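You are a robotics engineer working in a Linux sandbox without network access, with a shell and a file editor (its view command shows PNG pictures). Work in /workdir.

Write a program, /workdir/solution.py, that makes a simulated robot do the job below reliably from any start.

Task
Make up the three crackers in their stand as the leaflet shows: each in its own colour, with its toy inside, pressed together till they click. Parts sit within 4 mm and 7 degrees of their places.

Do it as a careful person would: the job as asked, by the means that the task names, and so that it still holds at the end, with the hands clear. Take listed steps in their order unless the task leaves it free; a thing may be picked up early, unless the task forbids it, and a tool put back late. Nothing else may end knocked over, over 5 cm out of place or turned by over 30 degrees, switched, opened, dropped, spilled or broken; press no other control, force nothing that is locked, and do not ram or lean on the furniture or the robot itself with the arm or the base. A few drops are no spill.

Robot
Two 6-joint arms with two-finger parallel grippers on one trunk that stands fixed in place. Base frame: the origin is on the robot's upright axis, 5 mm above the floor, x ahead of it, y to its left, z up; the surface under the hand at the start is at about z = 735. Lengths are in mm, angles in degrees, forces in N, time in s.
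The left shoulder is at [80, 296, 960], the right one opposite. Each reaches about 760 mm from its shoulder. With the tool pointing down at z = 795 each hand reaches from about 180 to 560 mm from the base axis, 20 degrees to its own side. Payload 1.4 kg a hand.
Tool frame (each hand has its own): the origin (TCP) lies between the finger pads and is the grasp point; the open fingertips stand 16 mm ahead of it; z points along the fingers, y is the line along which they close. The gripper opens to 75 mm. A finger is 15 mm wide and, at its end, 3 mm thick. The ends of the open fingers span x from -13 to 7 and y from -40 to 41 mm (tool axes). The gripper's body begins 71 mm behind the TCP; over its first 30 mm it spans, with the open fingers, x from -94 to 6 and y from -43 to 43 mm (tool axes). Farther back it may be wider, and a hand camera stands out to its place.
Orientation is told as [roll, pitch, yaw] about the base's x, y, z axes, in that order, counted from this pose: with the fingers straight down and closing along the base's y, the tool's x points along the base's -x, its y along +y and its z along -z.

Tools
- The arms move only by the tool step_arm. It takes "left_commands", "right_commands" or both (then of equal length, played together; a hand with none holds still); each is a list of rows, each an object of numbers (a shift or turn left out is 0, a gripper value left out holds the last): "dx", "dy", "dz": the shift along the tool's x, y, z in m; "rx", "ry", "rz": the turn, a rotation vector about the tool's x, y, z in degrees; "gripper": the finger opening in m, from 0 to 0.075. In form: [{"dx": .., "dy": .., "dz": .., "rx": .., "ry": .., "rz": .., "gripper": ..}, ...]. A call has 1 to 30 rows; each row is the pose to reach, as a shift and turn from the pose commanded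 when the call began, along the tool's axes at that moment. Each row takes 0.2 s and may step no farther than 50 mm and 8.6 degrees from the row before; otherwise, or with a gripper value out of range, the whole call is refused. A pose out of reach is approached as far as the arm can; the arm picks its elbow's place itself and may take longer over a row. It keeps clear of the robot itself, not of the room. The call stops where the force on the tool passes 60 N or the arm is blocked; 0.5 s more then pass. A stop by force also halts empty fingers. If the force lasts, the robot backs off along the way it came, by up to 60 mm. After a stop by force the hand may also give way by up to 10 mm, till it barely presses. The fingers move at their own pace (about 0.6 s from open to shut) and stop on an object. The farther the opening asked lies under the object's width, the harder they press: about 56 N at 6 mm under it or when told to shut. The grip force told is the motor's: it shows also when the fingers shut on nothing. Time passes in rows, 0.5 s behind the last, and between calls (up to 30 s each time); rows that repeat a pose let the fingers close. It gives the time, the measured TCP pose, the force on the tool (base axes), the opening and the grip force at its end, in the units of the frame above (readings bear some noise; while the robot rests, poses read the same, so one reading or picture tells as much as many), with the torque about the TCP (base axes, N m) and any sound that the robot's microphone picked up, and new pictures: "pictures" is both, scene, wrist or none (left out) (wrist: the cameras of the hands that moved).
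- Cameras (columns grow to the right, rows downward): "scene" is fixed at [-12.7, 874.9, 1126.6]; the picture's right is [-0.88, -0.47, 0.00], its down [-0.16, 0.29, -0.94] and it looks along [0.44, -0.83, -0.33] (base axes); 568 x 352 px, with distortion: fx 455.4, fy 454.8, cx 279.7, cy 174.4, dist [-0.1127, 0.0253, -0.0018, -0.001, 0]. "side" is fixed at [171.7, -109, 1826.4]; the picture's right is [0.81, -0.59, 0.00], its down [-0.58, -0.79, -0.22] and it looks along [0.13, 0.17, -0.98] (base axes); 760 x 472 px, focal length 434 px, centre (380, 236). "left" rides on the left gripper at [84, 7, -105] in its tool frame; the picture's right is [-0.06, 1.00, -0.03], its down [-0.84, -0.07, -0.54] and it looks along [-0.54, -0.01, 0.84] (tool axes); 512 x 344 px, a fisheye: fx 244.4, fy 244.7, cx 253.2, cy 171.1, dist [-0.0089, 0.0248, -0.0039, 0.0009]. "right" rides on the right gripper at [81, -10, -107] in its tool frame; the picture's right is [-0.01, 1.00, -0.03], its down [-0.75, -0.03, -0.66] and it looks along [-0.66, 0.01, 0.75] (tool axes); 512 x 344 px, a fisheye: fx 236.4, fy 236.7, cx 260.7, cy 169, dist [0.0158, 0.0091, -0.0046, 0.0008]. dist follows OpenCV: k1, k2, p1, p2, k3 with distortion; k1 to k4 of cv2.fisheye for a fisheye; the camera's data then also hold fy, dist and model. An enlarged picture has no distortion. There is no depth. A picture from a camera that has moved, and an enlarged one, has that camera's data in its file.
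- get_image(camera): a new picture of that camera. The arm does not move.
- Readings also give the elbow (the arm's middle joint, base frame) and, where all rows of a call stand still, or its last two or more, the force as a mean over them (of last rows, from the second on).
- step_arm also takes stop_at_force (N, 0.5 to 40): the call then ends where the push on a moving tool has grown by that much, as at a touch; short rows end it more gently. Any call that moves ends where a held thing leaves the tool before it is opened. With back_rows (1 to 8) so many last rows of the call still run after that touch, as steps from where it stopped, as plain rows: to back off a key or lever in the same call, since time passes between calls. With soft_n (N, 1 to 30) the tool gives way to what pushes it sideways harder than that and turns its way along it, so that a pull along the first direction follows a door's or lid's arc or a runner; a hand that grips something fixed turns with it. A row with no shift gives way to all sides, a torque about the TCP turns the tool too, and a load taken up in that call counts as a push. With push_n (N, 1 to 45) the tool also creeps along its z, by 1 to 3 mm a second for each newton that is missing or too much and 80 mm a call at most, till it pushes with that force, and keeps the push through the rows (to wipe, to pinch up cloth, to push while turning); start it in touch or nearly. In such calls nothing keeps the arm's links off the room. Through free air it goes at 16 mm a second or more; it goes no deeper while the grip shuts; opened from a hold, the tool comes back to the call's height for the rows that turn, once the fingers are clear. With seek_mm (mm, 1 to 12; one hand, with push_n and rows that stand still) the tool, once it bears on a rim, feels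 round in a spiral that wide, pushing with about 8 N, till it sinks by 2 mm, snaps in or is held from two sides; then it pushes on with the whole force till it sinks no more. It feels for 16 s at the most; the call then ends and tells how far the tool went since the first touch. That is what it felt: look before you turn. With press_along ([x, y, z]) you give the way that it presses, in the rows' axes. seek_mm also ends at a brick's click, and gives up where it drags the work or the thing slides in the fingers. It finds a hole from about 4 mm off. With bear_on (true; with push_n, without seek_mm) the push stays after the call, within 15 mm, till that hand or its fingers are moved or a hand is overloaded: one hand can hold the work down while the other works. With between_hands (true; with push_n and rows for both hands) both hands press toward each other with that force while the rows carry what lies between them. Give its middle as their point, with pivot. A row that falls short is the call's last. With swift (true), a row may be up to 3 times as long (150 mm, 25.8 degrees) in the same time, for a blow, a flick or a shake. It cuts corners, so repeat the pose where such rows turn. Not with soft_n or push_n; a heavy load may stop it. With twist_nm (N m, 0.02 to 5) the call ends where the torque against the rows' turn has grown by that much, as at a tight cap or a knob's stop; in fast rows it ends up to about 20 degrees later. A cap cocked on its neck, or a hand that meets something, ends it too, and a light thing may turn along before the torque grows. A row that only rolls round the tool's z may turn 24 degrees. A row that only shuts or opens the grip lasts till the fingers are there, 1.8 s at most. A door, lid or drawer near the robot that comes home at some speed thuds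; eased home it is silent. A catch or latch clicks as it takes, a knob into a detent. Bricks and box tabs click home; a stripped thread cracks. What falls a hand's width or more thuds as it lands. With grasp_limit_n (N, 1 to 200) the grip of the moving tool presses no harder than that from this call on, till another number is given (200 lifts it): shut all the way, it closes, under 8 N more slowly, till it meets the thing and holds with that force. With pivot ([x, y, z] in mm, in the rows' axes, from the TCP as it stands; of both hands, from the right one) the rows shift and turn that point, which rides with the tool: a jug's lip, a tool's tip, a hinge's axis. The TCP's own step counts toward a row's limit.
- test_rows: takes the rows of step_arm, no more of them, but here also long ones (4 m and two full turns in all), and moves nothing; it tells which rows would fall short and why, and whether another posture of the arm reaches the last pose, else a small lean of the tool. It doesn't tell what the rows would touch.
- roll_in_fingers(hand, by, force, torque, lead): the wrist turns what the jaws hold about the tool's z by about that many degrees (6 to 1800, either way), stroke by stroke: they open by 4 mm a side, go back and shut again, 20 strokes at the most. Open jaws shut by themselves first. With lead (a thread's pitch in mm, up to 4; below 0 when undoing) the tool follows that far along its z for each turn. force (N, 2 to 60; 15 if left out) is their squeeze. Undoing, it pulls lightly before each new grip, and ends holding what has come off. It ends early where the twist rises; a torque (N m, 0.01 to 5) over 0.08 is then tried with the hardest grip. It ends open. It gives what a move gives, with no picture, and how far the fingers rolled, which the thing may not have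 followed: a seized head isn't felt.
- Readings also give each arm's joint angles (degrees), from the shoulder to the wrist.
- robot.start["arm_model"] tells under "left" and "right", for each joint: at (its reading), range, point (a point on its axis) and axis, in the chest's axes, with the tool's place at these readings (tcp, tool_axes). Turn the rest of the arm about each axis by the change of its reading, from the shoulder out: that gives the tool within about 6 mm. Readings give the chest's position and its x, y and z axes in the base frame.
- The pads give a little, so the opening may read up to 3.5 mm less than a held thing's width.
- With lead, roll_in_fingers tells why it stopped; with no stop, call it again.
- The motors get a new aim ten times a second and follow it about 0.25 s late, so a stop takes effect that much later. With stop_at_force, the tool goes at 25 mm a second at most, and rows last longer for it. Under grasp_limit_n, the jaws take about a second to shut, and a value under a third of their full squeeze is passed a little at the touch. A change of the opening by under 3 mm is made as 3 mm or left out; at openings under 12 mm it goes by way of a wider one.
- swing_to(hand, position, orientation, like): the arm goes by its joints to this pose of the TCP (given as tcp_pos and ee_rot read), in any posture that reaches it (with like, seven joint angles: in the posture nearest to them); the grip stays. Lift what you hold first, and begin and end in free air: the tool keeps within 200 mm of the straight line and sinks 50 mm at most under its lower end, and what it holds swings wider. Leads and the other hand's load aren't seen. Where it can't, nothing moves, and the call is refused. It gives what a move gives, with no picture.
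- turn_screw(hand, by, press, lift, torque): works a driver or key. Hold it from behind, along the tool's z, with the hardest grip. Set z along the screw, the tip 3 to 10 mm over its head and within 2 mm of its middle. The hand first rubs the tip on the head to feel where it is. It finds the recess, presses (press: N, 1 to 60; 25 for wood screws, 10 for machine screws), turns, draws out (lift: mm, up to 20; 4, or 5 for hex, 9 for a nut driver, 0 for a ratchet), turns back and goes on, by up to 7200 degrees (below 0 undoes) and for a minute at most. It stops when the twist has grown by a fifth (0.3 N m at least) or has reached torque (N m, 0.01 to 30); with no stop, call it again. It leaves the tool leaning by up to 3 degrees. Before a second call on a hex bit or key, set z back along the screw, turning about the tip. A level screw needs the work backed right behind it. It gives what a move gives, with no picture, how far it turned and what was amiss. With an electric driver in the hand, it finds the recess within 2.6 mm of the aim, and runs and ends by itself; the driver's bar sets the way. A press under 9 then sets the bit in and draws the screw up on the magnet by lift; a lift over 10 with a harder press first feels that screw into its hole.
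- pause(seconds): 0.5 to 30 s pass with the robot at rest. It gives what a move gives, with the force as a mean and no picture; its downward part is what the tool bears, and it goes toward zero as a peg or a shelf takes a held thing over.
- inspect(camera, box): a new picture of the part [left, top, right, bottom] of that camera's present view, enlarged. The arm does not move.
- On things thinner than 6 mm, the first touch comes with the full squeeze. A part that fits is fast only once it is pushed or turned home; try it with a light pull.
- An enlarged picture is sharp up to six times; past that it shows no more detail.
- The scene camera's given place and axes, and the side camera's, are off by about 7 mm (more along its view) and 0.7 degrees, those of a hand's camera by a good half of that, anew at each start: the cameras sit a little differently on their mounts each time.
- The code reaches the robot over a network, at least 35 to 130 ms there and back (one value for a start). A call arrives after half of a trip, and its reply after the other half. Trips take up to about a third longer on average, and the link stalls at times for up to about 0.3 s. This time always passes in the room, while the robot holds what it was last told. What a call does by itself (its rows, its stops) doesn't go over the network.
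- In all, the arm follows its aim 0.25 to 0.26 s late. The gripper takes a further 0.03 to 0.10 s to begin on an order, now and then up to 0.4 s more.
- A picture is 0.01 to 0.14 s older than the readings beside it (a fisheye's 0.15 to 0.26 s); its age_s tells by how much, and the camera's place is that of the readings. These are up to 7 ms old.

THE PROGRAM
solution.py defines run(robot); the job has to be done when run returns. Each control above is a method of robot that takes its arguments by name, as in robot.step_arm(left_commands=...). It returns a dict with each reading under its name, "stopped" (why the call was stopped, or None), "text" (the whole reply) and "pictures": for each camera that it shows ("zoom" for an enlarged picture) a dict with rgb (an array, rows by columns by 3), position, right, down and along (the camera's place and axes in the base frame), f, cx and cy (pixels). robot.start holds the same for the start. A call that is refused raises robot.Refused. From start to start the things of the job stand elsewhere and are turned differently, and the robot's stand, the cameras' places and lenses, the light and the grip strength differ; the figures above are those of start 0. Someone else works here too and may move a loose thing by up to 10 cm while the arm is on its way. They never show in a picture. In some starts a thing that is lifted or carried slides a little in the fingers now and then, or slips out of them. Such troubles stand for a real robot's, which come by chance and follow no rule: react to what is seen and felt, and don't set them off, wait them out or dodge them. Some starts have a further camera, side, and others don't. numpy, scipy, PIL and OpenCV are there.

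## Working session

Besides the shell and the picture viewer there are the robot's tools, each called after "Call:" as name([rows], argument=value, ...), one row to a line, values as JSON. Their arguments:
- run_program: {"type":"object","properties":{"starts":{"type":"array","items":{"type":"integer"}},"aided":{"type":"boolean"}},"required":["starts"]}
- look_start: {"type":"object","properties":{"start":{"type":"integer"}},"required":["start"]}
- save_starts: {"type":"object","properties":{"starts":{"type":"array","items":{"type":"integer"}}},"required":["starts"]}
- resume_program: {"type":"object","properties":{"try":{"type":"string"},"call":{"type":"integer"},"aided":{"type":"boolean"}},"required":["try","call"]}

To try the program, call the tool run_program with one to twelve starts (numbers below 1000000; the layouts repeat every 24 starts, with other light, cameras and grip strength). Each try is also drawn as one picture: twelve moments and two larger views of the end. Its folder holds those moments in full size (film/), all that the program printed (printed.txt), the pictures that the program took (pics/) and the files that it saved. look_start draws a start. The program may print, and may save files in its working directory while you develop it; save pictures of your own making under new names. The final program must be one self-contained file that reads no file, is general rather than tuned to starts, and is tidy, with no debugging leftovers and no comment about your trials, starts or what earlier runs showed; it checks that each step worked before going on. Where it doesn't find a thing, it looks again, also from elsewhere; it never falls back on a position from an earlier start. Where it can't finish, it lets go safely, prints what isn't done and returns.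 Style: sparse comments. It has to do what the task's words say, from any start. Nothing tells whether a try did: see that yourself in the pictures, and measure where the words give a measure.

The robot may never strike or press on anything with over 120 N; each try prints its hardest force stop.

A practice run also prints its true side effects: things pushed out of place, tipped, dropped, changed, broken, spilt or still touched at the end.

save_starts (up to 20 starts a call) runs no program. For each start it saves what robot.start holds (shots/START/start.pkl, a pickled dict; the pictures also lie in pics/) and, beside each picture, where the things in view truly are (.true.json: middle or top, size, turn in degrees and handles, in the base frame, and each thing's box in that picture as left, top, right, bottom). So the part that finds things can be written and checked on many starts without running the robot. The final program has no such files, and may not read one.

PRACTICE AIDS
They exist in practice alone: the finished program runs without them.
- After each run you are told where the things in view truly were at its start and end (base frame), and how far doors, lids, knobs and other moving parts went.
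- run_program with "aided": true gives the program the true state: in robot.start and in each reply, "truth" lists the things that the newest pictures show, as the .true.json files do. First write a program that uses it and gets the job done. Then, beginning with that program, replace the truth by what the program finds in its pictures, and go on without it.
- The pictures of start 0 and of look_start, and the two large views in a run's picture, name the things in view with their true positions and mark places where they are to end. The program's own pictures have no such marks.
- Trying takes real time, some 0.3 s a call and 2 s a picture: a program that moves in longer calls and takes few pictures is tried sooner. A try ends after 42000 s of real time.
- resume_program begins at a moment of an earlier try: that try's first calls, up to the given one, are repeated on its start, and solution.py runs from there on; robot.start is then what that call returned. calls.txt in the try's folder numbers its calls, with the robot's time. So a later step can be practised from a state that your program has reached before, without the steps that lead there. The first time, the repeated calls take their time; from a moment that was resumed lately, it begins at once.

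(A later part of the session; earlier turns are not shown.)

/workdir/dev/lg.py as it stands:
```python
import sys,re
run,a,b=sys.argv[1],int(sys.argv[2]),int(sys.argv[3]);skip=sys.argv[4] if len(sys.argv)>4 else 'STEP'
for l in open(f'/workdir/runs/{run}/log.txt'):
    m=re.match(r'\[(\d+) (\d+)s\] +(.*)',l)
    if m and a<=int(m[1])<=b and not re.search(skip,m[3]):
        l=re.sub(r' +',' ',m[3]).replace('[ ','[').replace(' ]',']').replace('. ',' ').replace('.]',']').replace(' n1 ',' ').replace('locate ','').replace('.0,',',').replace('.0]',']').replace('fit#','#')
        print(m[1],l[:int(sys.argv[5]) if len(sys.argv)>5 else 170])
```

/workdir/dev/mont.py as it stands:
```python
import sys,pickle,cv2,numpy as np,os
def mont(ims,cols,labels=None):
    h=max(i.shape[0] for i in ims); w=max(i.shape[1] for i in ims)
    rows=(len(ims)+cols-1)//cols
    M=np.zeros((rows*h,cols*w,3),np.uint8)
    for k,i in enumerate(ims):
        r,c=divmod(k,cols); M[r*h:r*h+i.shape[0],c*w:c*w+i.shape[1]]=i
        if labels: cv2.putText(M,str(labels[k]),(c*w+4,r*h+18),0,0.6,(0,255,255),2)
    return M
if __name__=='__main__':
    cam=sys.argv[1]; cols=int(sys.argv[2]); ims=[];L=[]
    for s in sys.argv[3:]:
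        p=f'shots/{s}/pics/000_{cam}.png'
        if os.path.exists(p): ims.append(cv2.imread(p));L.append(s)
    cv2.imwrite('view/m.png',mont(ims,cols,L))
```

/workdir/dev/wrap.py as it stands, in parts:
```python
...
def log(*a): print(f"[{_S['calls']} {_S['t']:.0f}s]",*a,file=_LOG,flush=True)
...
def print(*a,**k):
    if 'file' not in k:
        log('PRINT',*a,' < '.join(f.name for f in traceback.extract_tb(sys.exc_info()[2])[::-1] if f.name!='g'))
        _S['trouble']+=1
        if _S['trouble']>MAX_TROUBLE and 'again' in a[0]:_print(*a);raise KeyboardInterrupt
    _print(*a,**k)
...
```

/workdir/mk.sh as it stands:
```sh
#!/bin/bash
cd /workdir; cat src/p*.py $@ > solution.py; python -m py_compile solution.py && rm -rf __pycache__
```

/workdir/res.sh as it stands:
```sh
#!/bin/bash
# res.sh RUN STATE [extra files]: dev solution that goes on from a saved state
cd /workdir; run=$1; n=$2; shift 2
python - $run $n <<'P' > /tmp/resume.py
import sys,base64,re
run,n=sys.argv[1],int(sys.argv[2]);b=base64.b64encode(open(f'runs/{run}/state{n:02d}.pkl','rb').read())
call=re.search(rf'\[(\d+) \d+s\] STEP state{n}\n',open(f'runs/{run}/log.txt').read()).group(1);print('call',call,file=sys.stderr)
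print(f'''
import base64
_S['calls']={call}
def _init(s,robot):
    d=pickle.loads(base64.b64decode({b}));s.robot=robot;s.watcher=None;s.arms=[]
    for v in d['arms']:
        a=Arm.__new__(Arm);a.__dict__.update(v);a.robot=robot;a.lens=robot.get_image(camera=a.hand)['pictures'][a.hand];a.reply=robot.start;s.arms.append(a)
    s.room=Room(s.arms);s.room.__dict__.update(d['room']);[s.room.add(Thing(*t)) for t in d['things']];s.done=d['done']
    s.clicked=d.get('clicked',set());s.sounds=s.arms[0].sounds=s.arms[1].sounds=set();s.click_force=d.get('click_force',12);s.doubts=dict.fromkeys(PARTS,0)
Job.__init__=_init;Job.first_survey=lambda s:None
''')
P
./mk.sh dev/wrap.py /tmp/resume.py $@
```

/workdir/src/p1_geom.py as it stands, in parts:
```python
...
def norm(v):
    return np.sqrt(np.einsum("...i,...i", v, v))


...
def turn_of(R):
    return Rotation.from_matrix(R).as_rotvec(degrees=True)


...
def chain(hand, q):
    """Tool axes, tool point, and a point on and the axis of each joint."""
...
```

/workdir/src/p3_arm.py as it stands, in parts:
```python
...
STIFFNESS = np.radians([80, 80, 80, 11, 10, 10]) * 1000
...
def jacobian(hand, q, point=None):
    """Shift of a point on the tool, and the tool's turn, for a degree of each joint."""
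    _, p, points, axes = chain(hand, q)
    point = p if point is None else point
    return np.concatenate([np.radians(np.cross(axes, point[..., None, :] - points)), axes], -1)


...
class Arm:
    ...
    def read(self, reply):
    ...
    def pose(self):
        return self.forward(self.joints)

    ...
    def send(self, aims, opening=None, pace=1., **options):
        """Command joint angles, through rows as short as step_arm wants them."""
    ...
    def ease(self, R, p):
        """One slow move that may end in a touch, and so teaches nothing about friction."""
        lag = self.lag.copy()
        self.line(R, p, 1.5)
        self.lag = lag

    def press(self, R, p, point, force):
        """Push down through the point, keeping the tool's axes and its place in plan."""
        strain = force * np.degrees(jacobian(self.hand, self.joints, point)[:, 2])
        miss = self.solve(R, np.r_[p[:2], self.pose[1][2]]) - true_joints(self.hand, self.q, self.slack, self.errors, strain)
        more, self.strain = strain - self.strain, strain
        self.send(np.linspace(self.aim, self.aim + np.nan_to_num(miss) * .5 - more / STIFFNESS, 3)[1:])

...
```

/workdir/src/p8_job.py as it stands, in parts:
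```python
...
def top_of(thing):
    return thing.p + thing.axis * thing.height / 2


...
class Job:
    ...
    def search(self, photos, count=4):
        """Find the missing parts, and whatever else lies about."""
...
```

Call:
run_program(starts=[66,53,71,72,73,74,75,77,78,79,80,81], aided=true)

```text
start 66: the program ran to its end; ended at 2219 s after 1506 calls; force stops 0; side effects: none; picture: runs/024_start66/film.png
truly, at the start (base frame, mm): cracker stand middle [565.0, -52.0, 752.0], turned -92.0 degrees; red cracker foot middle [515.0, 146.0, 776.0], turned -46.0 degrees; wooden die middle [491.0, -291.0, 752.0], turned 133.0 degrees; green cracker foot middle [649.0, -16.0, 776.0], turned 150.0 degrees; little brass bell middle [549.0, -300.0, 756.0], turned -150.0 degrees; blue cracker foot middle [427.0, -129.0, 776.0], turned -118.0 degrees; toy toadstool middle [491.0, -431.0, 747.0], turned 27.0 degrees; red cracker tube middle [374.0, 171.0, 764.0], turned -43.0 degrees; red cracker crown middle [416.0, -334.0, 765.0], turned -150.0 degrees; green cracker tube middle [564.0, 215.0, 764.0], turned -109.0 degrees; green cracker crown middle [560.0, -213.0, 765.0], turned 88.0 degrees; blue cracker tube middle [423.0, -57.0, 764.0], turned 42.0 degrees; blue cracker crown middle [603.0, -447.0, 756.0], turned -30.0 degrees; cracker board middle [518.0, -52.0, 737.0], turned -89.0 degrees
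truly, at the end (base frame, mm): cracker stand middle [566.0, -52.0, 752.0], turned -92.0 degrees; red cracker foot middle [576.0, 40.0, 784.0], turned -41.0 degrees; wooden die middle [576.0, 39.0, 830.0], turned -91.0 degrees; green cracker foot middle [572.0, -53.0, 784.0], turned 177.0 degrees; little brass bell middle [572.0, -53.0, 834.0], turned -143.0 degrees; blue cracker foot middle [569.0, -145.0, 784.0], turned -141.0 degrees; toy toadstool middle [567.0, -145.0, 833.0], turned 94.0 degrees; red cracker tube middle [576.0, 40.0, 854.0], turned 51.0 degrees; red cracker crown middle [576.0, 40.0, 923.0], turned -150.0 degrees; green cracker tube middle [572.0, -53.0, 854.0], turned -92.0 degrees; green cracker crown middle [560.0, -213.0, 765.0], turned 88.0 degrees; blue cracker tube middle [569.0, -145.0, 854.0], turned 137.0 degrees; blue cracker crown middle [603.0, -447.0, 756.0], turned -30.0 degrees
Looking again: the left arm was stopped: stopped in row 2 (left hand): the arm was blocked (hand on something outside); the commanded pose is now the measured one.
Looking again: the left arm was stopped: stopped in row 2 (left hand): the arm was blocked (hand on something outside); the commanded pose is now the measured one.
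Looking again: the left arm was stopped: stopped in row 2 (left hand): the arm was blocked (hand on something outside); the commanded pose is now the measured one.
Looking again: the left arm was stopped: stopped in row 2 (left hand): the arm was blocked (hand on something outside); the commanded pose is now the measured one.
Looking again: the left arm was stopped: stopped in row 2 (left hand): the arm was blocked (hand on something outside); the commanded pose is now the measured one.
Giving up: the left arm was stopped: stopped in row 2 (left hand): the arm was blocked (hand on something outside); the commanded pose is now the measured one.
Not in place: red crown, green crown, blue crown.

start 53: the program ran to its end; ended at 1527 s after 1030 calls; force stops 0; side effects: none; picture: runs/024_start53/film.png
truly, at the start (base frame, mm): cracker stand middle [509.0, -69.0, 766.0], turned -87.0 degrees; red cracker foot middle [350.0, -106.0, 788.0], turned 9.0 degrees; wooden die middle [545.0, -312.0, 766.0], turned -154.0 degrees; green cracker foot middle [668.0, 275.0, 780.0], turned -81.0 degrees; little brass bell middle [325.0, -252.0, 770.0], turned 175.0 degrees; blue cracker foot middle [350.0, -412.0, 788.0], turned 89.0 degrees; toy toadstool middle [394.0, -279.0, 769.0], turned -125.0 degrees; red cracker tube middle [332.0, 30.0, 775.0], turned -102.0 degrees; red cracker crown middle [604.0, -12.0, 778.0], turned -38.0 degrees; green cracker tube middle [483.0, 96.0, 778.0], turned -111.0 degrees; green cracker crown middle [480.0, -289.0, 778.0], turned -170.0 degrees; blue cracker tube middle [493.0, 250.0, 778.0], turned 127.0 degrees; blue cracker crown middle [503.0, -425.0, 778.0], turned -24.0 degrees; cracker board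 middle [469.0, -90.0, 752.0], turned -98.0 degrees
truly, at the end (base frame, mm): cracker stand middle [509.0, -69.0, 766.0], turned -87.0 degrees; red cracker foot middle [510.0, 17.0, 796.0], turned -39.0 degrees; wooden die middle [511.0, 18.0, 839.0], turned -86.0 degrees; green cracker foot middle [515.0, -69.0, 796.0], turned -109.0 degrees; little brass bell middle [515.0, -69.0, 842.0], turned 126.0 degrees; blue cracker foot middle [520.0, -155.0, 796.0], turned 132.0 degrees; toy toadstool middle [519.0, -155.0, 842.0], turned -32.0 degrees; red cracker tube middle [510.0, 17.0, 860.0], turned 113.0 degrees; red cracker crown middle [510.0, 17.0, 925.0], turned -107.0 degrees; green cracker tube middle [515.0, -69.0, 860.0], turned 141.0 degrees; green cracker crown middle [514.0, -69.0, 925.0], turned 159.0 degrees; blue cracker tube middle [520.0, -155.0, 860.0], turned 83.0 degrees; blue cracker crown middle [520.0, -155.0, 925.0], turned -89.0 degrees; brass candle cup middle [530.0, -579.0, 773.0], turned -112.0 degrees
Looking again: the right arm was stopped: stopped in row 7 (right hand): the held thing left the tool; the commanded pose is now the measured one.
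All three crackers are made up.

start 71: the simulator could not run this start; take another

start 72: the program ran to its end; ended at 1798 s after 1090 calls; force stops 0; side effects: cracker toadstool was dropped, not set down; picture: runs/024_start72/film.png
truly, at the start (base frame, mm): cracker stand middle [549.0, 174.0, 755.0], turned -116.0 degrees; red cracker foot middle [411.0, 362.0, 780.0], turned -139.0 degrees; wooden die middle [402.0, -299.0, 747.0], turned 138.0 degrees; green cracker foot middle [352.0, 46.0, 780.0], turned 146.0 degrees; little brass bell middle [583.0, -154.0, 759.0], turned -86.0 degrees; blue cracker foot middle [441.0, 460.0, 776.0], turned 128.0 degrees; toy toadstool middle [348.0, -159.0, 759.0], turned 121.0 degrees; red cracker tube middle [366.0, 249.0, 768.0], turned -4.0 degrees; red cracker crown middle [583.0, -224.0, 768.0], turned -42.0 degrees; green cracker tube middle [349.0, 457.0, 765.0], turned 167.0 degrees; green cracker crown middle [482.0, -129.0, 768.0], turned -9.0 degrees; blue cracker tube middle [324.0, 345.0, 767.0], turned -120.0 degrees; blue cracker crown middle [348.0, -76.0, 768.0], turned 166.0 degrees; cracker board middle [463.0, 85.0, 740.0], turned -90.0 degrees
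truly, at the end (base frame, mm): cracker stand middle [549.0, 174.0, 755.0], turned -116.0 degrees; red cracker foot middle [596.0, 256.0, 788.0], turned 166.0 degrees; wooden die middle [597.0, 256.0, 835.0], turned -116.0 degrees; green cracker foot middle [555.0, 172.0, 788.0], turned -119.0 degrees; little brass bell middle [583.0, -154.0, 759.0], turned -86.0 degrees; blue cracker foot middle [513.0, 86.0, 788.0], turned 117.0 degrees; toy toadstool middle [512.0, 3.0, 757.0], turned -177.0 degrees; red cracker tube middle [366.0, 249.0, 769.0], turned -4.0 degrees; red cracker crown middle [583.0, -224.0, 768.0], turned -42.0 degrees; green cracker tube middle [349.0, 457.0, 765.0], turned 167.0 degrees; green cracker crown middle [482.0, -129.0, 768.0], turned -9.0 degrees; blue cracker tube middle [324.0, 345.0, 767.0], turned -120.0 degrees; blue cracker crown middle [348.0, -76.0, 768.0], turned 166.0 degrees; cracker board middle [463.0, 85.0, 740.0], turned -90.0 degrees; cracker leaflet middle [790.0, 115.0, 868.0], turned -89.0 degrees; brass candle cup middle [581.0, -437.0, 761.0], turned -93.0 degrees
Looking again: the blue foot is not where it was.
Looking again: the bell is not where it was.
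Looking again: a toy is nowhere to be seen.
Looking again: the bell is not where it was.
Looking again: the bell is not where it was.
Looking again: the bell is not where it was.
Looking again: the bell is not where it was.
                                      ^^^^^^^^^^^^^^^^^^^^^^^
KeyboardInterrupt

start 73: the program ran to its end; ended at 2095 s after 1445 calls; force stops 0; side effects: none; picture: runs/024_start73/film.png
truly, at the start (base frame, mm): cracker stand middle [474.0, 64.0, 761.0], turned -118.0 degrees; red cracker foot middle [592.0, 62.0, 783.0], turned -142.0 degrees; wooden die middle [474.0, -276.0, 762.0], turned 38.0 degrees; green cracker foot middle [369.0, 146.0, 783.0], turned 99.0 degrees; little brass bell middle [501.0, -159.0, 765.0], turned -3.0 degrees; blue cracker foot middle [553.0, 300.0, 783.0], turned -69.0 degrees; toy toadstool middle [370.0, -292.0, 765.0], turned -136.0 degrees; red cracker tube middle [484.0, 332.0, 773.0], turned -174.0 degrees; red cracker crown middle [540.0, -177.0, 773.0], turned -48.0 degrees; green cracker tube middle [588.0, 379.0, 773.0], turned 133.0 degrees; green cracker crown middle [398.0, -241.0, 773.0], turned 68.0 degrees; blue cracker tube middle [518.0, 421.0, 764.0], turned -102.0 degrees; blue cracker crown middle [563.0, -251.0, 773.0], turned -26.0 degrees; cracker board middle [465.0, 38.0, 747.0], turned -96.0 degrees
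truly, at the end (base frame, mm): cracker stand middle [474.0, 64.0, 761.0], turned -118.0 degrees; red cracker foot middle [519.0, 135.0, 791.0], turned -150.0 degrees; wooden die middle [520.0, 136.0, 832.0], turned -117.0 degrees; green cracker foot middle [479.0, 62.0, 791.0], turned 143.0 degrees; little brass bell middle [480.0, 61.0, 835.0], turned 105.0 degrees; blue cracker foot middle [440.0, -13.0, 791.0], turned -108.0 degrees; toy toadstool middle [439.0, -13.0, 835.0], turned -75.0 degrees; red cracker tube middle [519.0, 135.0, 853.0], turned 39.0 degrees; red cracker crown middle [519.0, 135.0, 915.0], turned -28.0 degrees; green cracker tube middle [479.0, 62.0, 853.0], turned 42.0 degrees; green cracker crown middle [479.0, 62.0, 915.0], turned 99.0 degrees; blue cracker tube middle [440.0, -13.0, 853.0], turned 103.0 degrees; blue cracker crown middle [440.0, -13.0, 915.0], turned -119.0 degrees; beeswax candle middle [498.0, -474.0, 759.0], turned -80.0 degrees; brass candle cup middle [491.0, -556.0, 760.0], turned -93.0 degrees
Looking again: a toy is nowhere to be seen.
Looking again: a toy is nowhere to be seen.
All three crackers are made up.

start 74: the program ran to its end; ended at 1593 s after 1104 calls; force stops 0; side effects: none; picture: runs/024_start74/film.png
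truly, at the start (base frame, mm): cracker stand middle [409.0, -60.0, 761.0], turned 172.0 degrees; red cracker foot middle [392.0, 178.0, 783.0], turned 166.0 degrees; wooden die middle [370.0, -149.0, 761.0], turned -8.0 degrees; green cracker foot middle [468.0, 366.0, 783.0], turned 113.0 degrees; little brass bell middle [469.0, -344.0, 765.0], turned 102.0 degrees; blue cracker foot middle [508.0, 122.0, 783.0], turned -118.0 degrees; toy toadstool middle [329.0, -209.0, 764.0], turned 36.0 degrees; red cracker tube middle [273.0, 242.0, 772.0], turned 94.0 degrees; red cracker crown middle [355.0, -375.0, 769.0], turned -55.0 degrees; green cracker tube middle [335.0, 20.0, 772.0], turned 72.0 degrees; green cracker crown middle [435.0, -210.0, 773.0], turned 6.0 degrees; blue cracker tube middle [255.0, 159.0, 772.0], turned -6.0 degrees; blue cracker crown middle [513.0, -268.0, 773.0], turned -2.0 degrees; cracker board middle [395.0, 4.0, 747.0], turned -85.0 degrees; brass candle cup middle [462.0, -476.0, 761.0], turned -37.0 degrees; cracker leaflet middle [711.0, 15.0, 875.0], turned -84.0 degrees
truly, at the end (base frame, mm): cracker stand middle [409.0, -60.0, 761.0], turned 172.0 degrees; red cracker foot middle [493.0, -77.0, 791.0], turned 90.0 degrees; wooden die middle [492.0, -75.0, 833.0], turned 173.0 degrees; green cracker foot middle [408.0, -66.0, 791.0], turned 16.0 degrees; little brass bell middle [406.0, -62.0, 836.0], turned -165.0 degrees; blue cracker foot middle [323.0, -53.0, 791.0], turned -86.0 degrees; toy toadstool middle [323.0, -50.0, 836.0], turned -152.0 degrees; red cracker tube middle [493.0, -77.0, 855.0], turned 23.0 degrees; red cracker crown middle [493.0, -77.0, 918.0], turned -178.0 degrees; green cracker tube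 middle [408.0, -66.0, 855.0], turned 32.0 degrees; green cracker crown middle [408.0, -66.0, 918.0], turned -126.0 degrees; blue cracker tube middle [323.0, -53.0, 855.0], turned 77.0 degrees; blue cracker crown middle [323.0, -53.0, 918.0], turned -119.0 degrees; brass candle cup middle [462.0, -476.0, 761.0], turned -37.0 degrees
Looking again: the blue tube is not where it was.
All three crackers are made up.

start 75: the program ran to its end; ended at 1783 s after 1121 calls; force stops 0; side effects: none; picture: runs/024_start75/film.png
truly, at the start (base frame, mm): cracker stand middle [364.0, -49.0, 753.0], turned -168.0 degrees; red cracker foot middle [389.0, 323.0, 778.0], turned -178.0 degrees; wooden die middle [212.0, -346.0, 754.0], turned -130.0 degrees; green cracker foot middle [240.0, 255.0, 778.0], turned -180.0 degrees; little brass bell middle [442.0, -214.0, 758.0], turned -4.0 degrees; blue cracker foot middle [482.0, 87.0, 778.0], turned -60.0 degrees; toy toadstool middle [345.0, -341.0, 757.0], turned -106.0 degrees; red cracker tube middle [278.0, 76.0, 766.0], turned 132.0 degrees; red cracker crown middle [352.0, -211.0, 767.0], turned 46.0 degrees; green cracker tube middle [509.0, 290.0, 766.0], turned 19.0 degrees; green cracker crown middle [435.0, -392.0, 763.0], turned -16.0 degrees; blue cracker tube middle [379.0, 213.0, 766.0], turned 153.0 degrees; blue cracker crown middle [443.0, -296.0, 767.0], turned 64.0 degrees; cracker board middle [349.0, -7.0, 738.0], turned -95.0 degrees; cracker leaflet middle [676.0, 1.0, 867.0], turned -95.0 degrees
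truly, at the end (base frame, mm): cracker stand middle [364.0, -49.0, 753.0], turned -168.0 degrees; red cracker foot middle [458.0, -36.0, 787.0], turned -166.0 degrees; wooden die middle [457.0, -36.0, 834.0], turned -169.0 degrees; green cracker foot middle [365.0, -55.0, 787.0], turned -79.0 degrees; little brass bell middle [366.0, -55.0, 837.0], turned -8.0 degrees; blue cracker foot middle [273.0, -76.0, 787.0], turned -177.0 degrees; toy toadstool middle [274.0, -78.0, 837.0], turned -104.0 degrees; red cracker tube middle [458.0, -36.0, 857.0], turned 11.0 degrees; red cracker crown middle [352.0, -211.0, 767.0], turned 46.0 degrees; green cracker tube middle [752.0, 350.0, 759.0], turned -166.0 degrees; green cracker crown middle [435.0, -392.0, 763.0], turned -17.0 degrees; blue cracker tube middle [273.0, -76.0, 857.0], turned -8.0 degrees; blue cracker crown middle [443.0, -296.0, 767.0], turned 64.0 degrees; beeswax candle middle [352.0, -591.0, 749.0], turned -111.0 degrees; brass candle cup middle [413.0, -550.0, 760.0], turned -57.0 degrees; brass candle cup middle [432.0, -607.0, 759.0], turned -121.0 degrees
Looking again: the bell is not where it was.
Looking again: a tube is nowhere to be seen.
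Looking again: a tube is nowhere to be seen.
Looking again: neither hand can take the green tube.
Looking again: neither hand can take the green tube.
Looking again: neither hand can take the green tube.
Giving up: neither hand can take the green tube.
Not in place: green tube, red crown, green crown, blue crown.

start 77: the program ran to its end; ended at 2413 s after 1643 calls; force stops 0; side effects: none; picture: runs/024_start77/film.png
truly, at the start (base frame, mm): cracker stand middle [509.0, -69.0, 766.0], turned -87.0 degrees; red cracker foot middle [350.0, -106.0, 788.0], turned 9.0 degrees; wooden die middle [545.0, -312.0, 766.0], turned -154.0 degrees; green cracker foot middle [668.0, 275.0, 780.0], turned -81.0 degrees; little brass bell middle [325.0, -252.0, 770.0], turned 175.0 degrees; blue cracker foot middle [608.0, 25.0, 788.0], turned 68.0 degrees; toy toadstool middle [394.0, -279.0, 769.0], turned -125.0 degrees; red cracker tube middle [332.0, 30.0, 775.0], turned -102.0 degrees; red cracker crown middle [331.0, -422.0, 778.0], turned -86.0 degrees; green cracker tube middle [483.0, 96.0, 778.0], turned -111.0 degrees; green cracker crown middle [480.0, -289.0, 778.0], turned -170.0 degrees; blue cracker tube middle [493.0, 250.0, 778.0], turned 127.0 degrees; blue cracker crown middle [503.0, -425.0, 778.0], turned -24.0 degrees; cracker board middle [469.0, -90.0, 752.0], turned -98.0 degrees; cracker leaflet middle [754.0, -213.0, 880.0], turned -103.0 degrees
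truly, at the end (base frame, mm): cracker stand middle [510.0, -69.0, 766.0], turned -87.0 degrees; red cracker foot middle [511.0, 17.0, 796.0], turned -36.0 degrees; wooden die middle [511.0, 16.0, 839.0], turned -84.0 degrees; green cracker foot middle [516.0, -68.0, 796.0], turned -116.0 degrees; little brass bell middle [516.0, -68.0, 842.0], turned 118.0 degrees; blue cracker foot middle [521.0, -155.0, 796.0], turned 110.0 degrees; toy toadstool middle [521.0, -156.0, 842.0], turned 68.0 degrees; red cracker tube middle [511.0, 17.0, 860.0], turned 83.0 degrees; red cracker crown middle [511.0, 17.0, 925.0], turned 157.0 degrees; green cracker tube middle [516.0, -68.0, 860.0], turned 133.0 degrees; green cracker crown middle [480.0, -289.0, 778.0], turned -170.0 degrees; blue cracker tube middle [521.0, -155.0, 860.0], turned 84.0 degrees; blue cracker crown middle [521.0, -155.0, 925.0], turned -155.0 degrees; brass candle cup middle [530.0, -579.0, 773.0], turned -112.0 degrees
Looking again: the left arm was stopped: stopped in row 2 (left hand): the arm was blocked (hand on something outside); the commanded pose is now the measured one.
Looking again: the left arm was stopped: stopped in row 2 (left hand): the arm was blocked (hand on something outside); the commanded pose is now the measured one.
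Looking again: the left arm was stopped: stopped in row 2 (left hand): the arm was blocked (hand on something outside); the commanded pose is now the measured one.
Looking again: the left arm was stopped: stopped in row 2 (left hand): the arm was blocked (hand on something outside); the commanded pose is now the measured one.
Looking again: the left arm was stopped: stopped in row 2 (left hand): the arm was blocked (hand on something outside); the commanded pose is now the measured one.
Giving up: the left arm was stopped: stopped in row 2 (left hand): the arm was blocked (hand on something outside); the commanded pose is now the measured one.
Not in place: red crown, green crown.

start 78: the program ran to its end; ended at 1473 s after 1005 calls; force stops 0; side effects: none; picture: runs/024_start78/film.png
truly, at the start (base frame, mm): cracker stand middle [483.0, 16.0, 759.0], turned -118.0 degrees; red cracker foot middle [506.0, 201.0, 783.0], turned -31.0 degrees; wooden die middle [416.0, -139.0, 759.0], turned -69.0 degrees; green cracker foot middle [306.0, 277.0, 783.0], turned -159.0 degrees; little brass bell middle [324.0, -223.0, 763.0], turned 37.0 degrees; blue cracker foot middle [521.0, 308.0, 783.0], turned 75.0 degrees; toy toadstool middle [428.0, -204.0, 763.0], turned -79.0 degrees; red cracker tube middle [333.0, 131.0, 771.0], turned -160.0 degrees; red cracker crown middle [375.0, -254.0, 772.0], turned -36.0 degrees; green cracker tube middle [352.0, 437.0, 768.0], turned 139.0 degrees; green cracker crown middle [365.0, -164.0, 772.0], turned -20.0 degrees; blue cracker tube middle [427.0, 309.0, 771.0], turned -97.0 degrees; blue cracker crown middle [448.0, -244.0, 772.0], turned 89.0 degrees; cracker board middle [393.0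, 54.0, 744.0], turned -92.0 degrees; beeswax candle middle [357.0, -438.0, 750.0], turned 168.0 degrees; cracker leaflet middle [715.0, 10.0, 873.0], turned -88.0 degrees
truly, at the end (base frame, mm): cracker stand middle [483.0, 16.0, 759.0], turned -118.0 degrees; red cracker foot middle [532.0, 93.0, 791.0], turned -40.0 degrees; wooden die middle [532.0, 94.0, 837.0], turned -119.0 degrees; green cracker foot middle [489.0, 12.0, 791.0], turned 103.0 degrees; little brass bell middle [489.0, 13.0, 840.0], turned -2.0 degrees; blue cracker foot middle [445.0, -68.0, 791.0], turned 37.0 degrees; toy toadstool middle [445.0, -67.0, 840.0], turned 33.0 degrees; red cracker tube middle [532.0, 93.0, 860.0], turned 7.0 degrees; red cracker crown middle [533.0, 93.0, 928.0], turned -156.0 degrees; green cracker tube middle [489.0, 12.0, 860.0], turned 14.0 degrees; green cracker crown middle [489.0, 12.0, 928.0], turned -148.0 degrees; blue cracker tube middle [445.0, -68.0, 860.0], turned 115.0 degrees; blue cracker crown middle [445.0, -68.0, 928.0], turned 173.0 degrees; beeswax candle middle [357.0, -438.0, 750.0], turned 168.0 degrees; brass candle cup middle [504.0, -557.0, 765.0], turned -92.0 degrees; brass candle cup middle [506.0, -467.0, 765.0], turned -95.0 degrees
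All three crackers are made up.

start 79: the program ran to its end; ended at 1432 s after 1094 calls; force stops 0; side effects: none; picture: runs/024_start79/film.png
truly, at the start (base frame, mm): cracker stand middle [452.0, 134.0, 756.0], turned -103.0 degrees; red cracker foot middle [437.0, -184.0, 778.0], turned -163.0 degrees; wooden die middle [383.0, -66.0, 757.0], turned 58.0 degrees; green cracker foot middle [286.0, 291.0, 778.0], turned -5.0 degrees; little brass bell middle [461.0, -95.0, 760.0], turned 169.0 degrees; blue cracker foot middle [281.0, 120.0, 778.0], turned -167.0 degrees; toy toadstool middle [370.0, -132.0, 760.0], turned 96.0 degrees; red cracker tube middle [245.0, 427.0, 768.0], turned -34.0 degrees; red cracker crown middle [476.0, 360.0, 768.0], turned -53.0 degrees; green cracker tube middle [318.0, 149.0, 768.0], turned -166.0 degrees; green cracker crown middle [408.0, 506.0, 768.0], turned -127.0 degrees; blue cracker tube middle [484.0, -25.0, 768.0], turned 137.0 degrees; blue cracker crown middle [550.0, -140.0, 768.0], turned 4.0 degrees; cracker board middle [401.0, 152.0, 742.0], turned -83.0 degrees; cracker leaflet middle [722.0, 143.0, 871.0], turned -77.0 degrees
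truly, at the end (base frame, mm): cracker stand middle [453.0, 134.0, 756.0], turned -102.0 degrees; red cracker foot middle [478.0, 214.0, 786.0], turned -154.0 degrees; wooden die middle [478.0, 214.0, 827.0], turned -101.0 degrees; green cracker foot middle [460.0, 132.0, 786.0], turned -107.0 degrees; little brass bell middle [459.0, 131.0, 831.0], turned 167.0 degrees; blue cracker foot middle [441.0, 50.0, 786.0], turned 22.0 degrees; toy toadstool middle [441.0, 50.0, 830.0], turned 53.0 degrees; red cracker tube middle [478.0, 214.0, 849.0], turned 38.0 degrees; red cracker crown middle [478.0, 214.0, 911.0], turned 99.0 degrees; green cracker tube middle [460.0, 132.0, 849.0], turned 36.0 degrees; green cracker crown middle [460.0, 132.0, 911.0], turned 162.0 degrees; blue cracker tube middle [441.0, 50.0, 849.0], turned 142.0 degrees; blue cracker crown middle [441.0, 50.0, 911.0], turned -139.0 degrees
All three crackers are made up.

start 80: the program ran to its end; ended at 1481 s after 1006 calls; force stops 0; side effects: none; picture: runs/024_start80/film.png
truly, at the start (base frame, mm): cracker stand middle [438.0, 139.0, 750.0], turned 79.0 degrees; red cracker foot middle [586.0, 203.0, 770.0], turned 178.0 degrees; wooden die middle [369.0, -80.0, 751.0], turned -64.0 degrees; green cracker foot middle [287.0, 456.0, 774.0], turned 142.0 degrees; little brass bell middle [567.0, -134.0, 754.0], turned 76.0 degrees; blue cracker foot middle [514.0, 64.0, 774.0], turned -92.0 degrees; toy toadstool middle [355.0, -239.0, 754.0], turned -135.0 degrees; red cracker tube middle [499.0, 468.0, 762.0], turned -44.0 degrees; red cracker crown middle [422.0, -228.0, 763.0], turned 140.0 degrees; green cracker tube middle [406.0, 335.0, 762.0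], turned -164.0 degrees; green cracker crown middle [439.0, -109.0, 763.0], turned 18.0 degrees; blue cracker tube middle [295.0, 386.0, 762.0], turned 137.0 degrees; blue cracker crown middle [522.0, -220.0, 763.0], turned -2.0 degrees; cracker board middle [422.0, 117.0, 736.0], turned -84.0 degrees
truly, at the end (base frame, mm): cracker stand middle [438.0, 139.0, 750.0], turned 79.0 degrees; red cracker foot middle [416.0, 51.0, 782.0], turned 140.0 degrees; wooden die middle [415.0, 51.0, 827.0], turned 80.0 degrees; green cracker foot middle [433.0, 140.0, 782.0], turned 161.0 degrees; little brass bell middle [433.0, 140.0, 831.0], turned 95.0 degrees; blue cracker foot middle [449.0, 229.0, 782.0], turned -73.0 degrees; toy toadstool middle [450.0, 229.0, 830.0], turned -125.0 degrees; red cracker tube middle [416.0, 51.0, 850.0], turned 130.0 degrees; red cracker crown middle [416.0, 51.0, 917.0], turned -120.0 degrees; green cracker tube middle [433.0, 140.0, 850.0], turned 29.0 degrees; green cracker crown middle [433.0, 140.0, 917.0], turned -138.0 degrees; blue cracker tube middle [449.0, 229.0, 850.0], turned 113.0 degrees; blue cracker crown middle [449.0, 229.0, 917.0], turned -140.0 degrees
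All three crackers are made up.

start 81: the program ran to its end; ended at 1610 s after 1111 calls; force stops 0; side effects: none; picture: runs/024_start81/film.png
truly, at the start (base frame, mm): cracker stand middle [441.0, 65.0, 761.0], turned -81.0 degrees; red cracker foot middle [368.0, 231.0, 785.0], turned 129.0 degrees; wooden die middle [399.0, -110.0, 761.0], turned 174.0 degrees; green cracker foot middle [296.0, 273.0, 785.0], turned -113.0 degrees; little brass bell middle [442.0, -154.0, 765.0], turned 125.0 degrees; blue cracker foot middle [319.0, 76.0, 785.0], turned 162.0 degrees; toy toadstool middle [612.0, -303.0, 756.0], turned 6.0 degrees; red cracker tube middle [437.0, 349.0, 773.0], turned 26.0 degrees; red cracker crown middle [354.0, -184.0, 774.0], turned -61.0 degrees; green cracker tube middle [463.0, 232.0, 773.0], turned -82.0 degrees; green cracker crown middle [568.0, -167.0, 774.0], turned -1.0 degrees; blue cracker tube middle [322.0, 154.0, 773.0], turned -54.0 degrees; blue cracker crown middle [569.0, -311.0, 769.0], turned -31.0 degrees; cracker board middle [417.0, 58.0, 746.0], turned -79.0 degrees
truly, at the end (base frame, mm): cracker stand middle [442.0, 65.0, 761.0], turned -81.0 degrees; red cracker foot middle [433.0, 159.0, 794.0], turned 99.0 degrees; wooden die middle [433.0, 158.0, 840.0], turned -81.0 degrees; green cracker foot middle [448.0, 65.0, 794.0], turned 148.0 degrees; little brass bell middle [447.0, 64.0, 844.0], turned -154.0 degrees; blue cracker foot middle [464.0, -27.0, 794.0], turned -128.0 degrees; toy toadstool middle [464.0, -28.0, 844.0], turned 110.0 degrees; red cracker tube middle [433.0, 159.0, 864.0], turned 29.0 degrees; red cracker crown middle [433.0, 159.0, 935.0],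 turned 71.0 degrees; green cracker tube middle [448.0, 65.0, 864.0], turned 118.0 degrees; green cracker crown middle [448.0, 65.0, 935.0], turned -134.0 degrees; blue cracker tube middle [464.0, -27.0, 864.0], turned 59.0 degrees; blue cracker crown middle [464.0, -27.0, 935.0], turned -37.0 degrees
All three crackers are made up.
```

```bash
cd /workdir/dev && for r in 66 77; do n=$(grep -m1 "STOPPED.*blocked" ../runs/024_start$r/log.txt | sed 's/\[\([0-9]*\) .*/\1/'); python lg.py 024_start$r $((n-50)) $((n+3)) 'fit#|TEXT' 190 | tail -n 26; echo; done
```

```text
817 sight [0.9 18.8 0.3] [0.8 0.4 18.8] TRUE [0 0 18.5] tilt 1 base [576, 40, 854] 0 lean 56 watch [270 9 73]
823 sight [0.5 10.6 0.3] [-0.2 0.3 10.6] TRUE [-1 0 10.5] tilt 0 base [576, 40, 854] 0 lean 55 watch [270 8 73]
824 ease 3.0 [0.6 3.2 0.2] out 0.0 F [1.3 0.6 0.2]
827 sight [0.4 3.8 0.2] [-0.3 0.2 3.8] TRUE [-1 0 3.5] tilt 1 base [576, 40, 854] 0 lean 56 watch [270 8 73]
832 final [0.4 1 0.4]
832 CHECK red crown False clicked False TRUE [1 0 0.5] tilt 0 base [575, 40, 854] 0
834 STEP state19
834 == TAMP red crown
850 touched [1.2 0.8 0.2]
850 tamping left lean 40 [-29.3 43.9 50.7 45 -10.7 -11.9]
851 press 3 [0.2 0.3 0.4] tilt 0.2 F [3.6 -1.6 3.7] gap 18.0
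852 press 6 [-0.2 0.3 0.2] tilt 0.1 F [0.6 -0.2 4.4] gap 18.0
853 press 9 [0.3 0.3 0.9] tilt 0.3 F [1.6 -0.8 7.7] gap 18.0
854 press 12 [-0.5 0.5 1.1] tilt 0.1 F [0.1 0.3 9.9] gap 18.0
855 press 15 [0.7 0.1 0.5] tilt 0.2 F [1.5 -0.4 15.1] gap 18.0
856 press 18 [0.3 0 0.8] tilt 0.2 F [-0.8 -0.6 15.6] gap 18.0
857 press 21 [0.5 -0.2 -0.3] tilt 0.2 F [-0.8 0.7 18.3] gap 18.0
858 press 24 [0.5 -0 -1.2] tilt 0.3 F [0.8 -0.6 21.9] gap 18.0
859 press 27 [0.8 -0.2 -3.2] tilt 0.3 F [1.3 0.2 24] gap 18.0
860 press 30 [0.7 -0.2 -5.7] tilt 0.4 F [1 -1 26] gap 18.0
861 SOUND heard: snap
861 press 33 [0.2 -0.8 -6.4] tilt 0.2 F [1.3 0.2 29.2] gap 18.0
862 STOPPED stopped in row 2 (left hand): the arm was blocked (hand on something outside); the commanded pose is now the measured one
862 RESYNC left [0.2 14 8.2 26.5 4.1 -0.2] [-29.4 43.1 54 40.5 -11.1 -12.2] ['press', 'press_home', 'tamp']
863 PRINT Looking again: the left arm was stopped: stopped in row 2 (left hand): the arm was blocked (hand on something outside); the commanded pose is now the measured one send < press < press_

941 sight [0.7 4.7 0.3] [0.4 0.3 4.7] TRUE [0 0 3.7] tilt 0 base [511, 19, 861] 0 lean 70 watch [352 6 112]
946 final [0.1 1 0.2]
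946 CHECK red crown False clicked False TRUE [0 0 1.7] tilt 0 base [510, 18, 860] 0
949 STEP state17
949 == TAMP red crown
970 touched [1.7 -0.9 -0.4]
970 tamping left lean 30 [-31.3 44.4 46.3 60.4 2 3]
971 press 3 [0.1 -0.3 0.2] tilt 0.5 F [2.7 -0.7 3.9] gap 18.0
972 press 6 [-0.3 -0.1 0.4] tilt 0.5 F [1.3 -1 4.6] gap 18.0
973 press 9 [-0.3 0.2 0.6] tilt 0.2 F [1.4 -0.4 5.7] gap 18.0
974 press 12 [0.4 -0.4 0.7] tilt 0.3 F [-0.7 0.4 8.6] gap 18.0
975 press 15 [0.6 -0.2 0.8] tilt 0.2 F [-0.8 0.3 12.1] gap 18.0
976 press 18 [0.8 -0.5 0.5] tilt 0.2 F [0.6 0.5 15.2] gap 18.0
977 press 21 [0.6 -0.6 0.6] tilt 0.1 F [0.5 0.5 19] gap 18.0
978 press 24 [0.6 -0.5 -1.2] tilt 0.2 F [-1.1 0.4 21.7] gap 18.0
979 press 27 [0.7 -0.7 -3.9] tilt 0.3 F [-2.5 1.2 22.1] gap 18.0
980 press 30 [0.9 -0.7 -5.8] tilt 0.2 F [0.5 -0.6 26.4] gap 18.0
981 press 33 [1.6 -0.8 -5.5] tilt 0.3 F [1 -0.6 29.7] gap 18.0
982 press 36 [1.8 -1 -5.2] tilt 0.5 F [1.3 -0.2 32.7] gap 18.0
983 SOUND heard: snap
983 press 39 [1.6 -0.9 -6] tilt 0.5 F [1.1 -0.3 33.8] gap 18.0
984 TOY red [1 -1 1]
984 STOPPED stopped in row 2 (left hand): the arm was blocked (hand on something outside); the commanded pose is now the measured one
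984 RESYNC left [0.1 14.6 9.6 21 -0.4 0.4] [-31.2 43.9 48.5 56.7 1.8 2.9] ['press', 'press_home', 'tamp']
985 TOY red [0 0 0]
985 PRINT Looking again: the left arm was stopped: stopped in row 2 (left hand): the arm was blocked (hand on something outside); the commanded pose is now the measured one send < press < press_
```

```bash
cd /workdir/dev && python - <<'E'
from lib import *
import re
ok=[]
for f in sorted(glob.glob('/workdir/runs/0[12]*/log.txt')):
    L=open(f).read().split('\n');q=None;clicks=[]
    for i,l in enumerate(L):
        if m:=re.search(r'== TAMP \w+ (\w+)',l):kind=m[1]
        if m:=re.search(r'tamping (\w+) lean (\d+) \[(.*?)\]',l):hand,lean,q=m[1],int(m[2]),np.array(m[3].split(),float)
        if q is not None and (m:=re.search(r'  press (\d+)',l)):
            F=int(m[1]);R,p=chain(hand,q)[:2];d=-F*np.degrees(jacobian(hand,q,p+16*R[:,2])[:,2])/STIFFNESS;R2,p2=chain(hand,q+d)[:2]
            ok.append((norm(turn_of(R2@R.T)),norm(p2-p),F,lean,abs(d).max(),f[14:25]))
            if 'snap' in L[i-1] or 'snap' in L[i-2] and 'press' not in L[i-1]:clicks.append(f'{kind[0]}{F}')
        if 'STOPPED' in l and 'blocked' in l:
            m=re.search(r'RESYNC (\w+) \[(.*?)\] \[(.*?)\]',L[i+1]);d,q_=(np.array(x.split(),float) for x in m.groups()[1:]);R,p=chain(m[1],q_)[:2];R2,p2=chain(m[1],q_+d)[:2]
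            print('BLOCK',f[14:25],d,'%.1f %.0f'%(norm(turn_of(R2@R.T)),norm(p2-p)),p2.round(),'last ok',np.array(ok[-1][:5]),L[i+1][-30:])
    if clicks:print(f[14:25],*clicks,end=' | ')
print()
for k in 0,1:
    for o in sorted(ok,key=lambda o:-o[k])[:5]:print(np.array(o[:5]),o[5])
E
```

```text
Traceback (most recent call last):
  File "<stdin>", line 14, in <module>
AttributeError: 'NoneType' object has no attribute 'groups'
```

```bash
cd /workdir/dev && cat > bl.py <<'E'
from lib import *
import re
ok=[]
for f in sorted(g for a in sys.argv[1:] for g in glob.glob(f'/workdir/runs/{a}*/log.txt')):
    L=open(f).read().split('\n');q=None;clicks=[]
    for i,l in enumerate(L):
        if m:=re.search(r'== TAMP \w+ (\w+)',l):kind=m[1]
        if m:=re.search(r'tamping (\w+) lean (\d+) \[(.*?)\]',l):hand,lean,q=m[1],int(m[2]),np.array(m[3].split(),float)
        if q is not None and (m:=re.search(r'  press (\d+)',l)):
            F=int(m[1]);R,p=chain(hand,q)[:2];d=-F*np.degrees(jacobian(hand,q,p+16*R[:,2])[:,2])/STIFFNESS;R2,p2=chain(hand,q+d)[:2]
            ok.append((norm(turn_of(R2@R.T)),norm(p2-p),F,lean,abs(d).max(),f[14:25]))
            if 'snap' in L[i-1] or 'snap' in L[i-2] and 'press' not in L[i-1]:clicks.append(f'{kind[0]}{F}')
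        if 'STOPPED' in l and 'blocked' in l and (m:=re.search(r'RESYNC (\w+) \[(.*?)\] \[(.*?)\]',L[i+1]+L[i+2])):
            d,q_=(np.array(x.split(),float) for x in m.groups()[1:]);R,p=chain(m[1],q_)[:2];R2,p2=chain(m[1],q_+d)[:2]
            print('\nBLOCK',f[14:25],d,'%.1f %.0f'%(norm(turn_of(R2@R.T)),norm(p2-p)),p2.round(),'last ok',np.array(ok[-1][:5]),end='')
    if clicks:print(' ',f[14:25],*clicks,end=' | ')
print()
for k in 0,1:
    for o in sorted(ok,key=lambda o:-o[k])[:5]:print(np.array(o[:5]),o[5])
E
python bl.py 017 020 024
```

```text
  017_start34 t21 t18 t21 c21 c21 c12 |   017_start36 t21 t15 t18 c33 c42 c33 |   017_start49 t18 t15 t15 c9 c12 c15 |   017_start53 t15 t15 t9 c18 c21 |   017_start54 t18 t18 t15 c12 c12 c12 |   017_start59 t21 t21 t18 c12 c12 c12 |   020_start57 t15 t18 t15 c12 c9 c12 |   020_start61 t18 t18 t15 c12 c18 c12 |   020_start62 t18 t18 t21 c18 c15 c15 |   020_start63 t12 t15 t12 c42 c36 c36 |   020_start64 t12 t12 t15 c21 c15 c15 |   020_start65 t21 t21 t21 c15 c18 c27 |   020_start67 t18 t18 t18 c9 c12 c6 |   020_start68 t18 t18 t21 c33 c39 c36 |   020_start69 t15 t18 t15 c9 c15 c15 |   020_start70 t15 t12 t15 c12 c15 c9 |   024_start53 t15 t18 t15 c18 c21 c21 | 
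BLOCK 024_start66 [ 0.2 14.   8.2 26.5  4.1 -0.2] 48.8 240 [428. 107. 802.] last ok [ 45.23 227.16  33.    40.    22.75]
BLOCK 024_start66 [ 0.1 14.5  8.9 25.3  3.4 -0.7] 48.7 244 [431. 106. 797.] last ok [ 44.63 224.32  33.    39.    22.24]
BLOCK 024_start66 [ 0.2 12.9  7.9 23.7  0.3 -0.2] 44.5 222 [447. 106. 812.] last ok [ 40.41 205.76  30.    39.    20.17]
BLOCK 024_start66 [ 0.1 12.9  8.6 23.3  1.7 -0.2] 44.8 226 [443. 104. 807.] last ok [ 40.87 208.38  30.    39.    20.53]
BLOCK 024_start66 [ 0.2 12.9  8.  24.   1.5  0. ] 44.9 224 [446. 107. 811.] last ok [ 40.6  206.9   30.    39.    20.29]
BLOCK 024_start66 [ 0.3 12.4  8.8 23.6  1.7 -0.3] 44.8 224 [444. 105. 811.] last ok [ 41.02 209.08  30.    39.    20.67]  024_start66 t18 t18 t21 c33 |   024_start73 t18 t18 t15 c24 c15 c21 |   024_start74 t15 t15 t15 c15 c15 c12 |   024_start75 t18 t21 | 
BLOCK 024_start77 [ 0.1 14.6  9.6 21.  -0.4  0.4] 45.2 211 [392.  98. 820.] last ok [ 41.01 196.55  39.    30.    17.34]
BLOCK 024_start77 [ 0.2 13.9  9.3 20.   7.4 -0.5] 43.7 208 [387.  84. 820.] last ok [ 39.38 191.37  36.    35.    16.97]
BLOCK 024_start77 [ 0.2 14.3  8.4 21.4  7.  -0.4] 44.5 209 [385.  86. 821.] last ok [ 39.85 193.44  36.    35.    17.39]
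BLOCK 024_start77 [ 0.2 15.4  9.2 19.1 10.1 -1.3] 44.5 215 [385.  76. 810.] last ok [ 41.43 199.41  39.    34.    17.19]
BLOCK 024_start77 [ 0.1 15.3  9.6 21.2  7.1 -0.5] 46.5 220 [380.  88. 812.] last ok [ 42.18 202.96  39.    34.    17.97]
BLOCK 024_start77 [ 0.  15.   9.5 21.6  8.  -0.3] 46.7 219 [378.  85. 815.] last ok [ 42.25 203.17  39.    34.    18.03]  024_start77 t15 t15 t15 c42 c39 |   024_start78 t21 t21 t21 c24 c21 c21 |   024_start79 t21 t18 t21 c42 c30 c27 |   024_start80 t18 t21 t18 c24 c36 c33 |   024_start81 t21 t18 t18 c33 c21 c33 | 
[ 45.23 227.16  33.    40.    22.75] 024_start66
[ 44.63 224.32  33.    39.    22.24] 024_start66
[ 42.37 192.93  48.    20.    16.14] 024_start77
[ 42.25 203.17  39.    34.    18.03] 024_start77
[ 42.18 202.96  39.    34.    17.97] 024_start77
[ 45.23 227.16  33.    40.    22.75] 024_start66
[ 44.63 224.32  33.    39.    22.24] 024_start66
[ 41.12 209.56  30.    40.    20.68] 024_start66
[ 41.02 209.08  30.    39.    20.67] 024_start66
[ 40.87 208.38  30.    39.    20.53] 024_start66
```

```bash
cd /workdir && cat > dev/x9.py <<'E'

_X=[(24,45,14,0),(24,45,7,0),(24,45,4,0),(3,45,14,0),(3,45,8,0),(27,36,2,0),(0,0,0,1)]
def _ph(self,arm,thing):
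    if not _X:raise KeyboardInterrupt
    F0,F1,n,small=_X.pop(0);(R,p)=arm.pose;pt=top_of(thing)
    try:
        for F in list(range(3,25,3))+list(np.arange(25,46,1.)) if small else range(3,F0+1,3):arm.press(R,p,pt,F)
        if not small:
            strain = F1 * np.degrees(jacobian(arm.hand, arm.joints, pt)[:, 2]);more, arm.strain = strain - arm.strain, strain
            arm.send(np.linspace(arm.aim, arm.aim - more / STIFFNESS, n+1)[1:],pace=1.1)
        log('EXP ok',F0,F1,n,arm.force,arm.pose[1]-p)
        for share in .7, .4, .15, 0:arm.press(R, p, pt, (F1 or 45) * share)
    except Trouble as e:log('EXP',F0,F1,n,e,arm.pose[1]-p,repr(arm.reply['text'][:900]))
    arm.ease(R, p + 8 * Z)
    return 0
Job.press_home=_ph
E
./res.sh 024_start66 19 dev/x9.py
```

```text
call 834
```

Call:
resume_program(try="024_start66", call=834, aided=true)

```text
start 66: the program ran to its end; ended at 1530 s after 258 calls; force stops 0; side effects: cracker red crown is still touched; picture: runs/025_start66/film.png
truly, at the start (base frame, mm): cracker stand middle [565.0, -52.0, 752.0], turned -92.0 degrees; red cracker foot middle [515.0, 146.0, 776.0], turned -46.0 degrees; wooden die middle [491.0, -291.0, 752.0], turned 133.0 degrees; green cracker foot middle [649.0, -16.0, 776.0], turned 150.0 degrees; little brass bell middle [549.0, -300.0, 756.0], turned -150.0 degrees; blue cracker foot middle [427.0, -129.0, 776.0], turned -118.0 degrees; toy toadstool middle [491.0, -431.0, 747.0], turned 27.0 degrees; red cracker tube middle [374.0, 171.0, 764.0], turned -43.0 degrees; red cracker crown middle [416.0, -334.0, 765.0], turned -150.0 degrees; green cracker tube middle [564.0, 215.0, 764.0], turned -109.0 degrees; green cracker crown middle [560.0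, -213.0, 765.0], turned 88.0 degrees; blue cracker tube middle [423.0, -57.0, 764.0], turned 42.0 degrees; blue cracker crown middle [603.0, -447.0, 756.0], turned -30.0 degrees; cracker board middle [518.0, -52.0, 737.0], turned -89.0 degrees
truly, at the end (base frame, mm): cracker stand middle [566.0, -52.0, 752.0], turned -92.0 degrees; red cracker foot middle [575.0, 40.0, 784.0], turned -40.0 degrees; wooden die middle [575.0, 39.0, 830.0], turned -89.0 degrees; green cracker foot middle [572.0, -52.0, 784.0], turned 177.0 degrees; little brass bell middle [572.0, -53.0, 834.0], turned -143.0 degrees; blue cracker foot middle [569.0, -145.0, 784.0], turned -141.0 degrees; toy toadstool middle [567.0, -145.0, 833.0], turned 94.0 degrees; red cracker tube middle [575.0, 40.0, 854.0], turned 52.0 degrees; red cracker crown middle [575.0, 40.0, 923.0], turned -149.0 degrees; green cracker tube middle [572.0, -52.0, 854.0], turned -92.0 degrees; green cracker crown middle [560.0, -213.0, 765.0], turned 88.0 degrees; blue cracker tube middle [569.0, -145.0, 854.0], turned 137.0 degrees; blue cracker crown middle [603.0, -447.0, 756.0], turned -30.0 degrees; cracker board middle [518.0, -52.0, 737.0], turned -89.0 degrees; cracker leaflet middle [840.0, -95.0, 865.0], turned -86.0 degrees
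raise KeyboardInterrupt
              ^^^^^^^^^^^^^^^^^^^^^^^
KeyboardInterrupt
```

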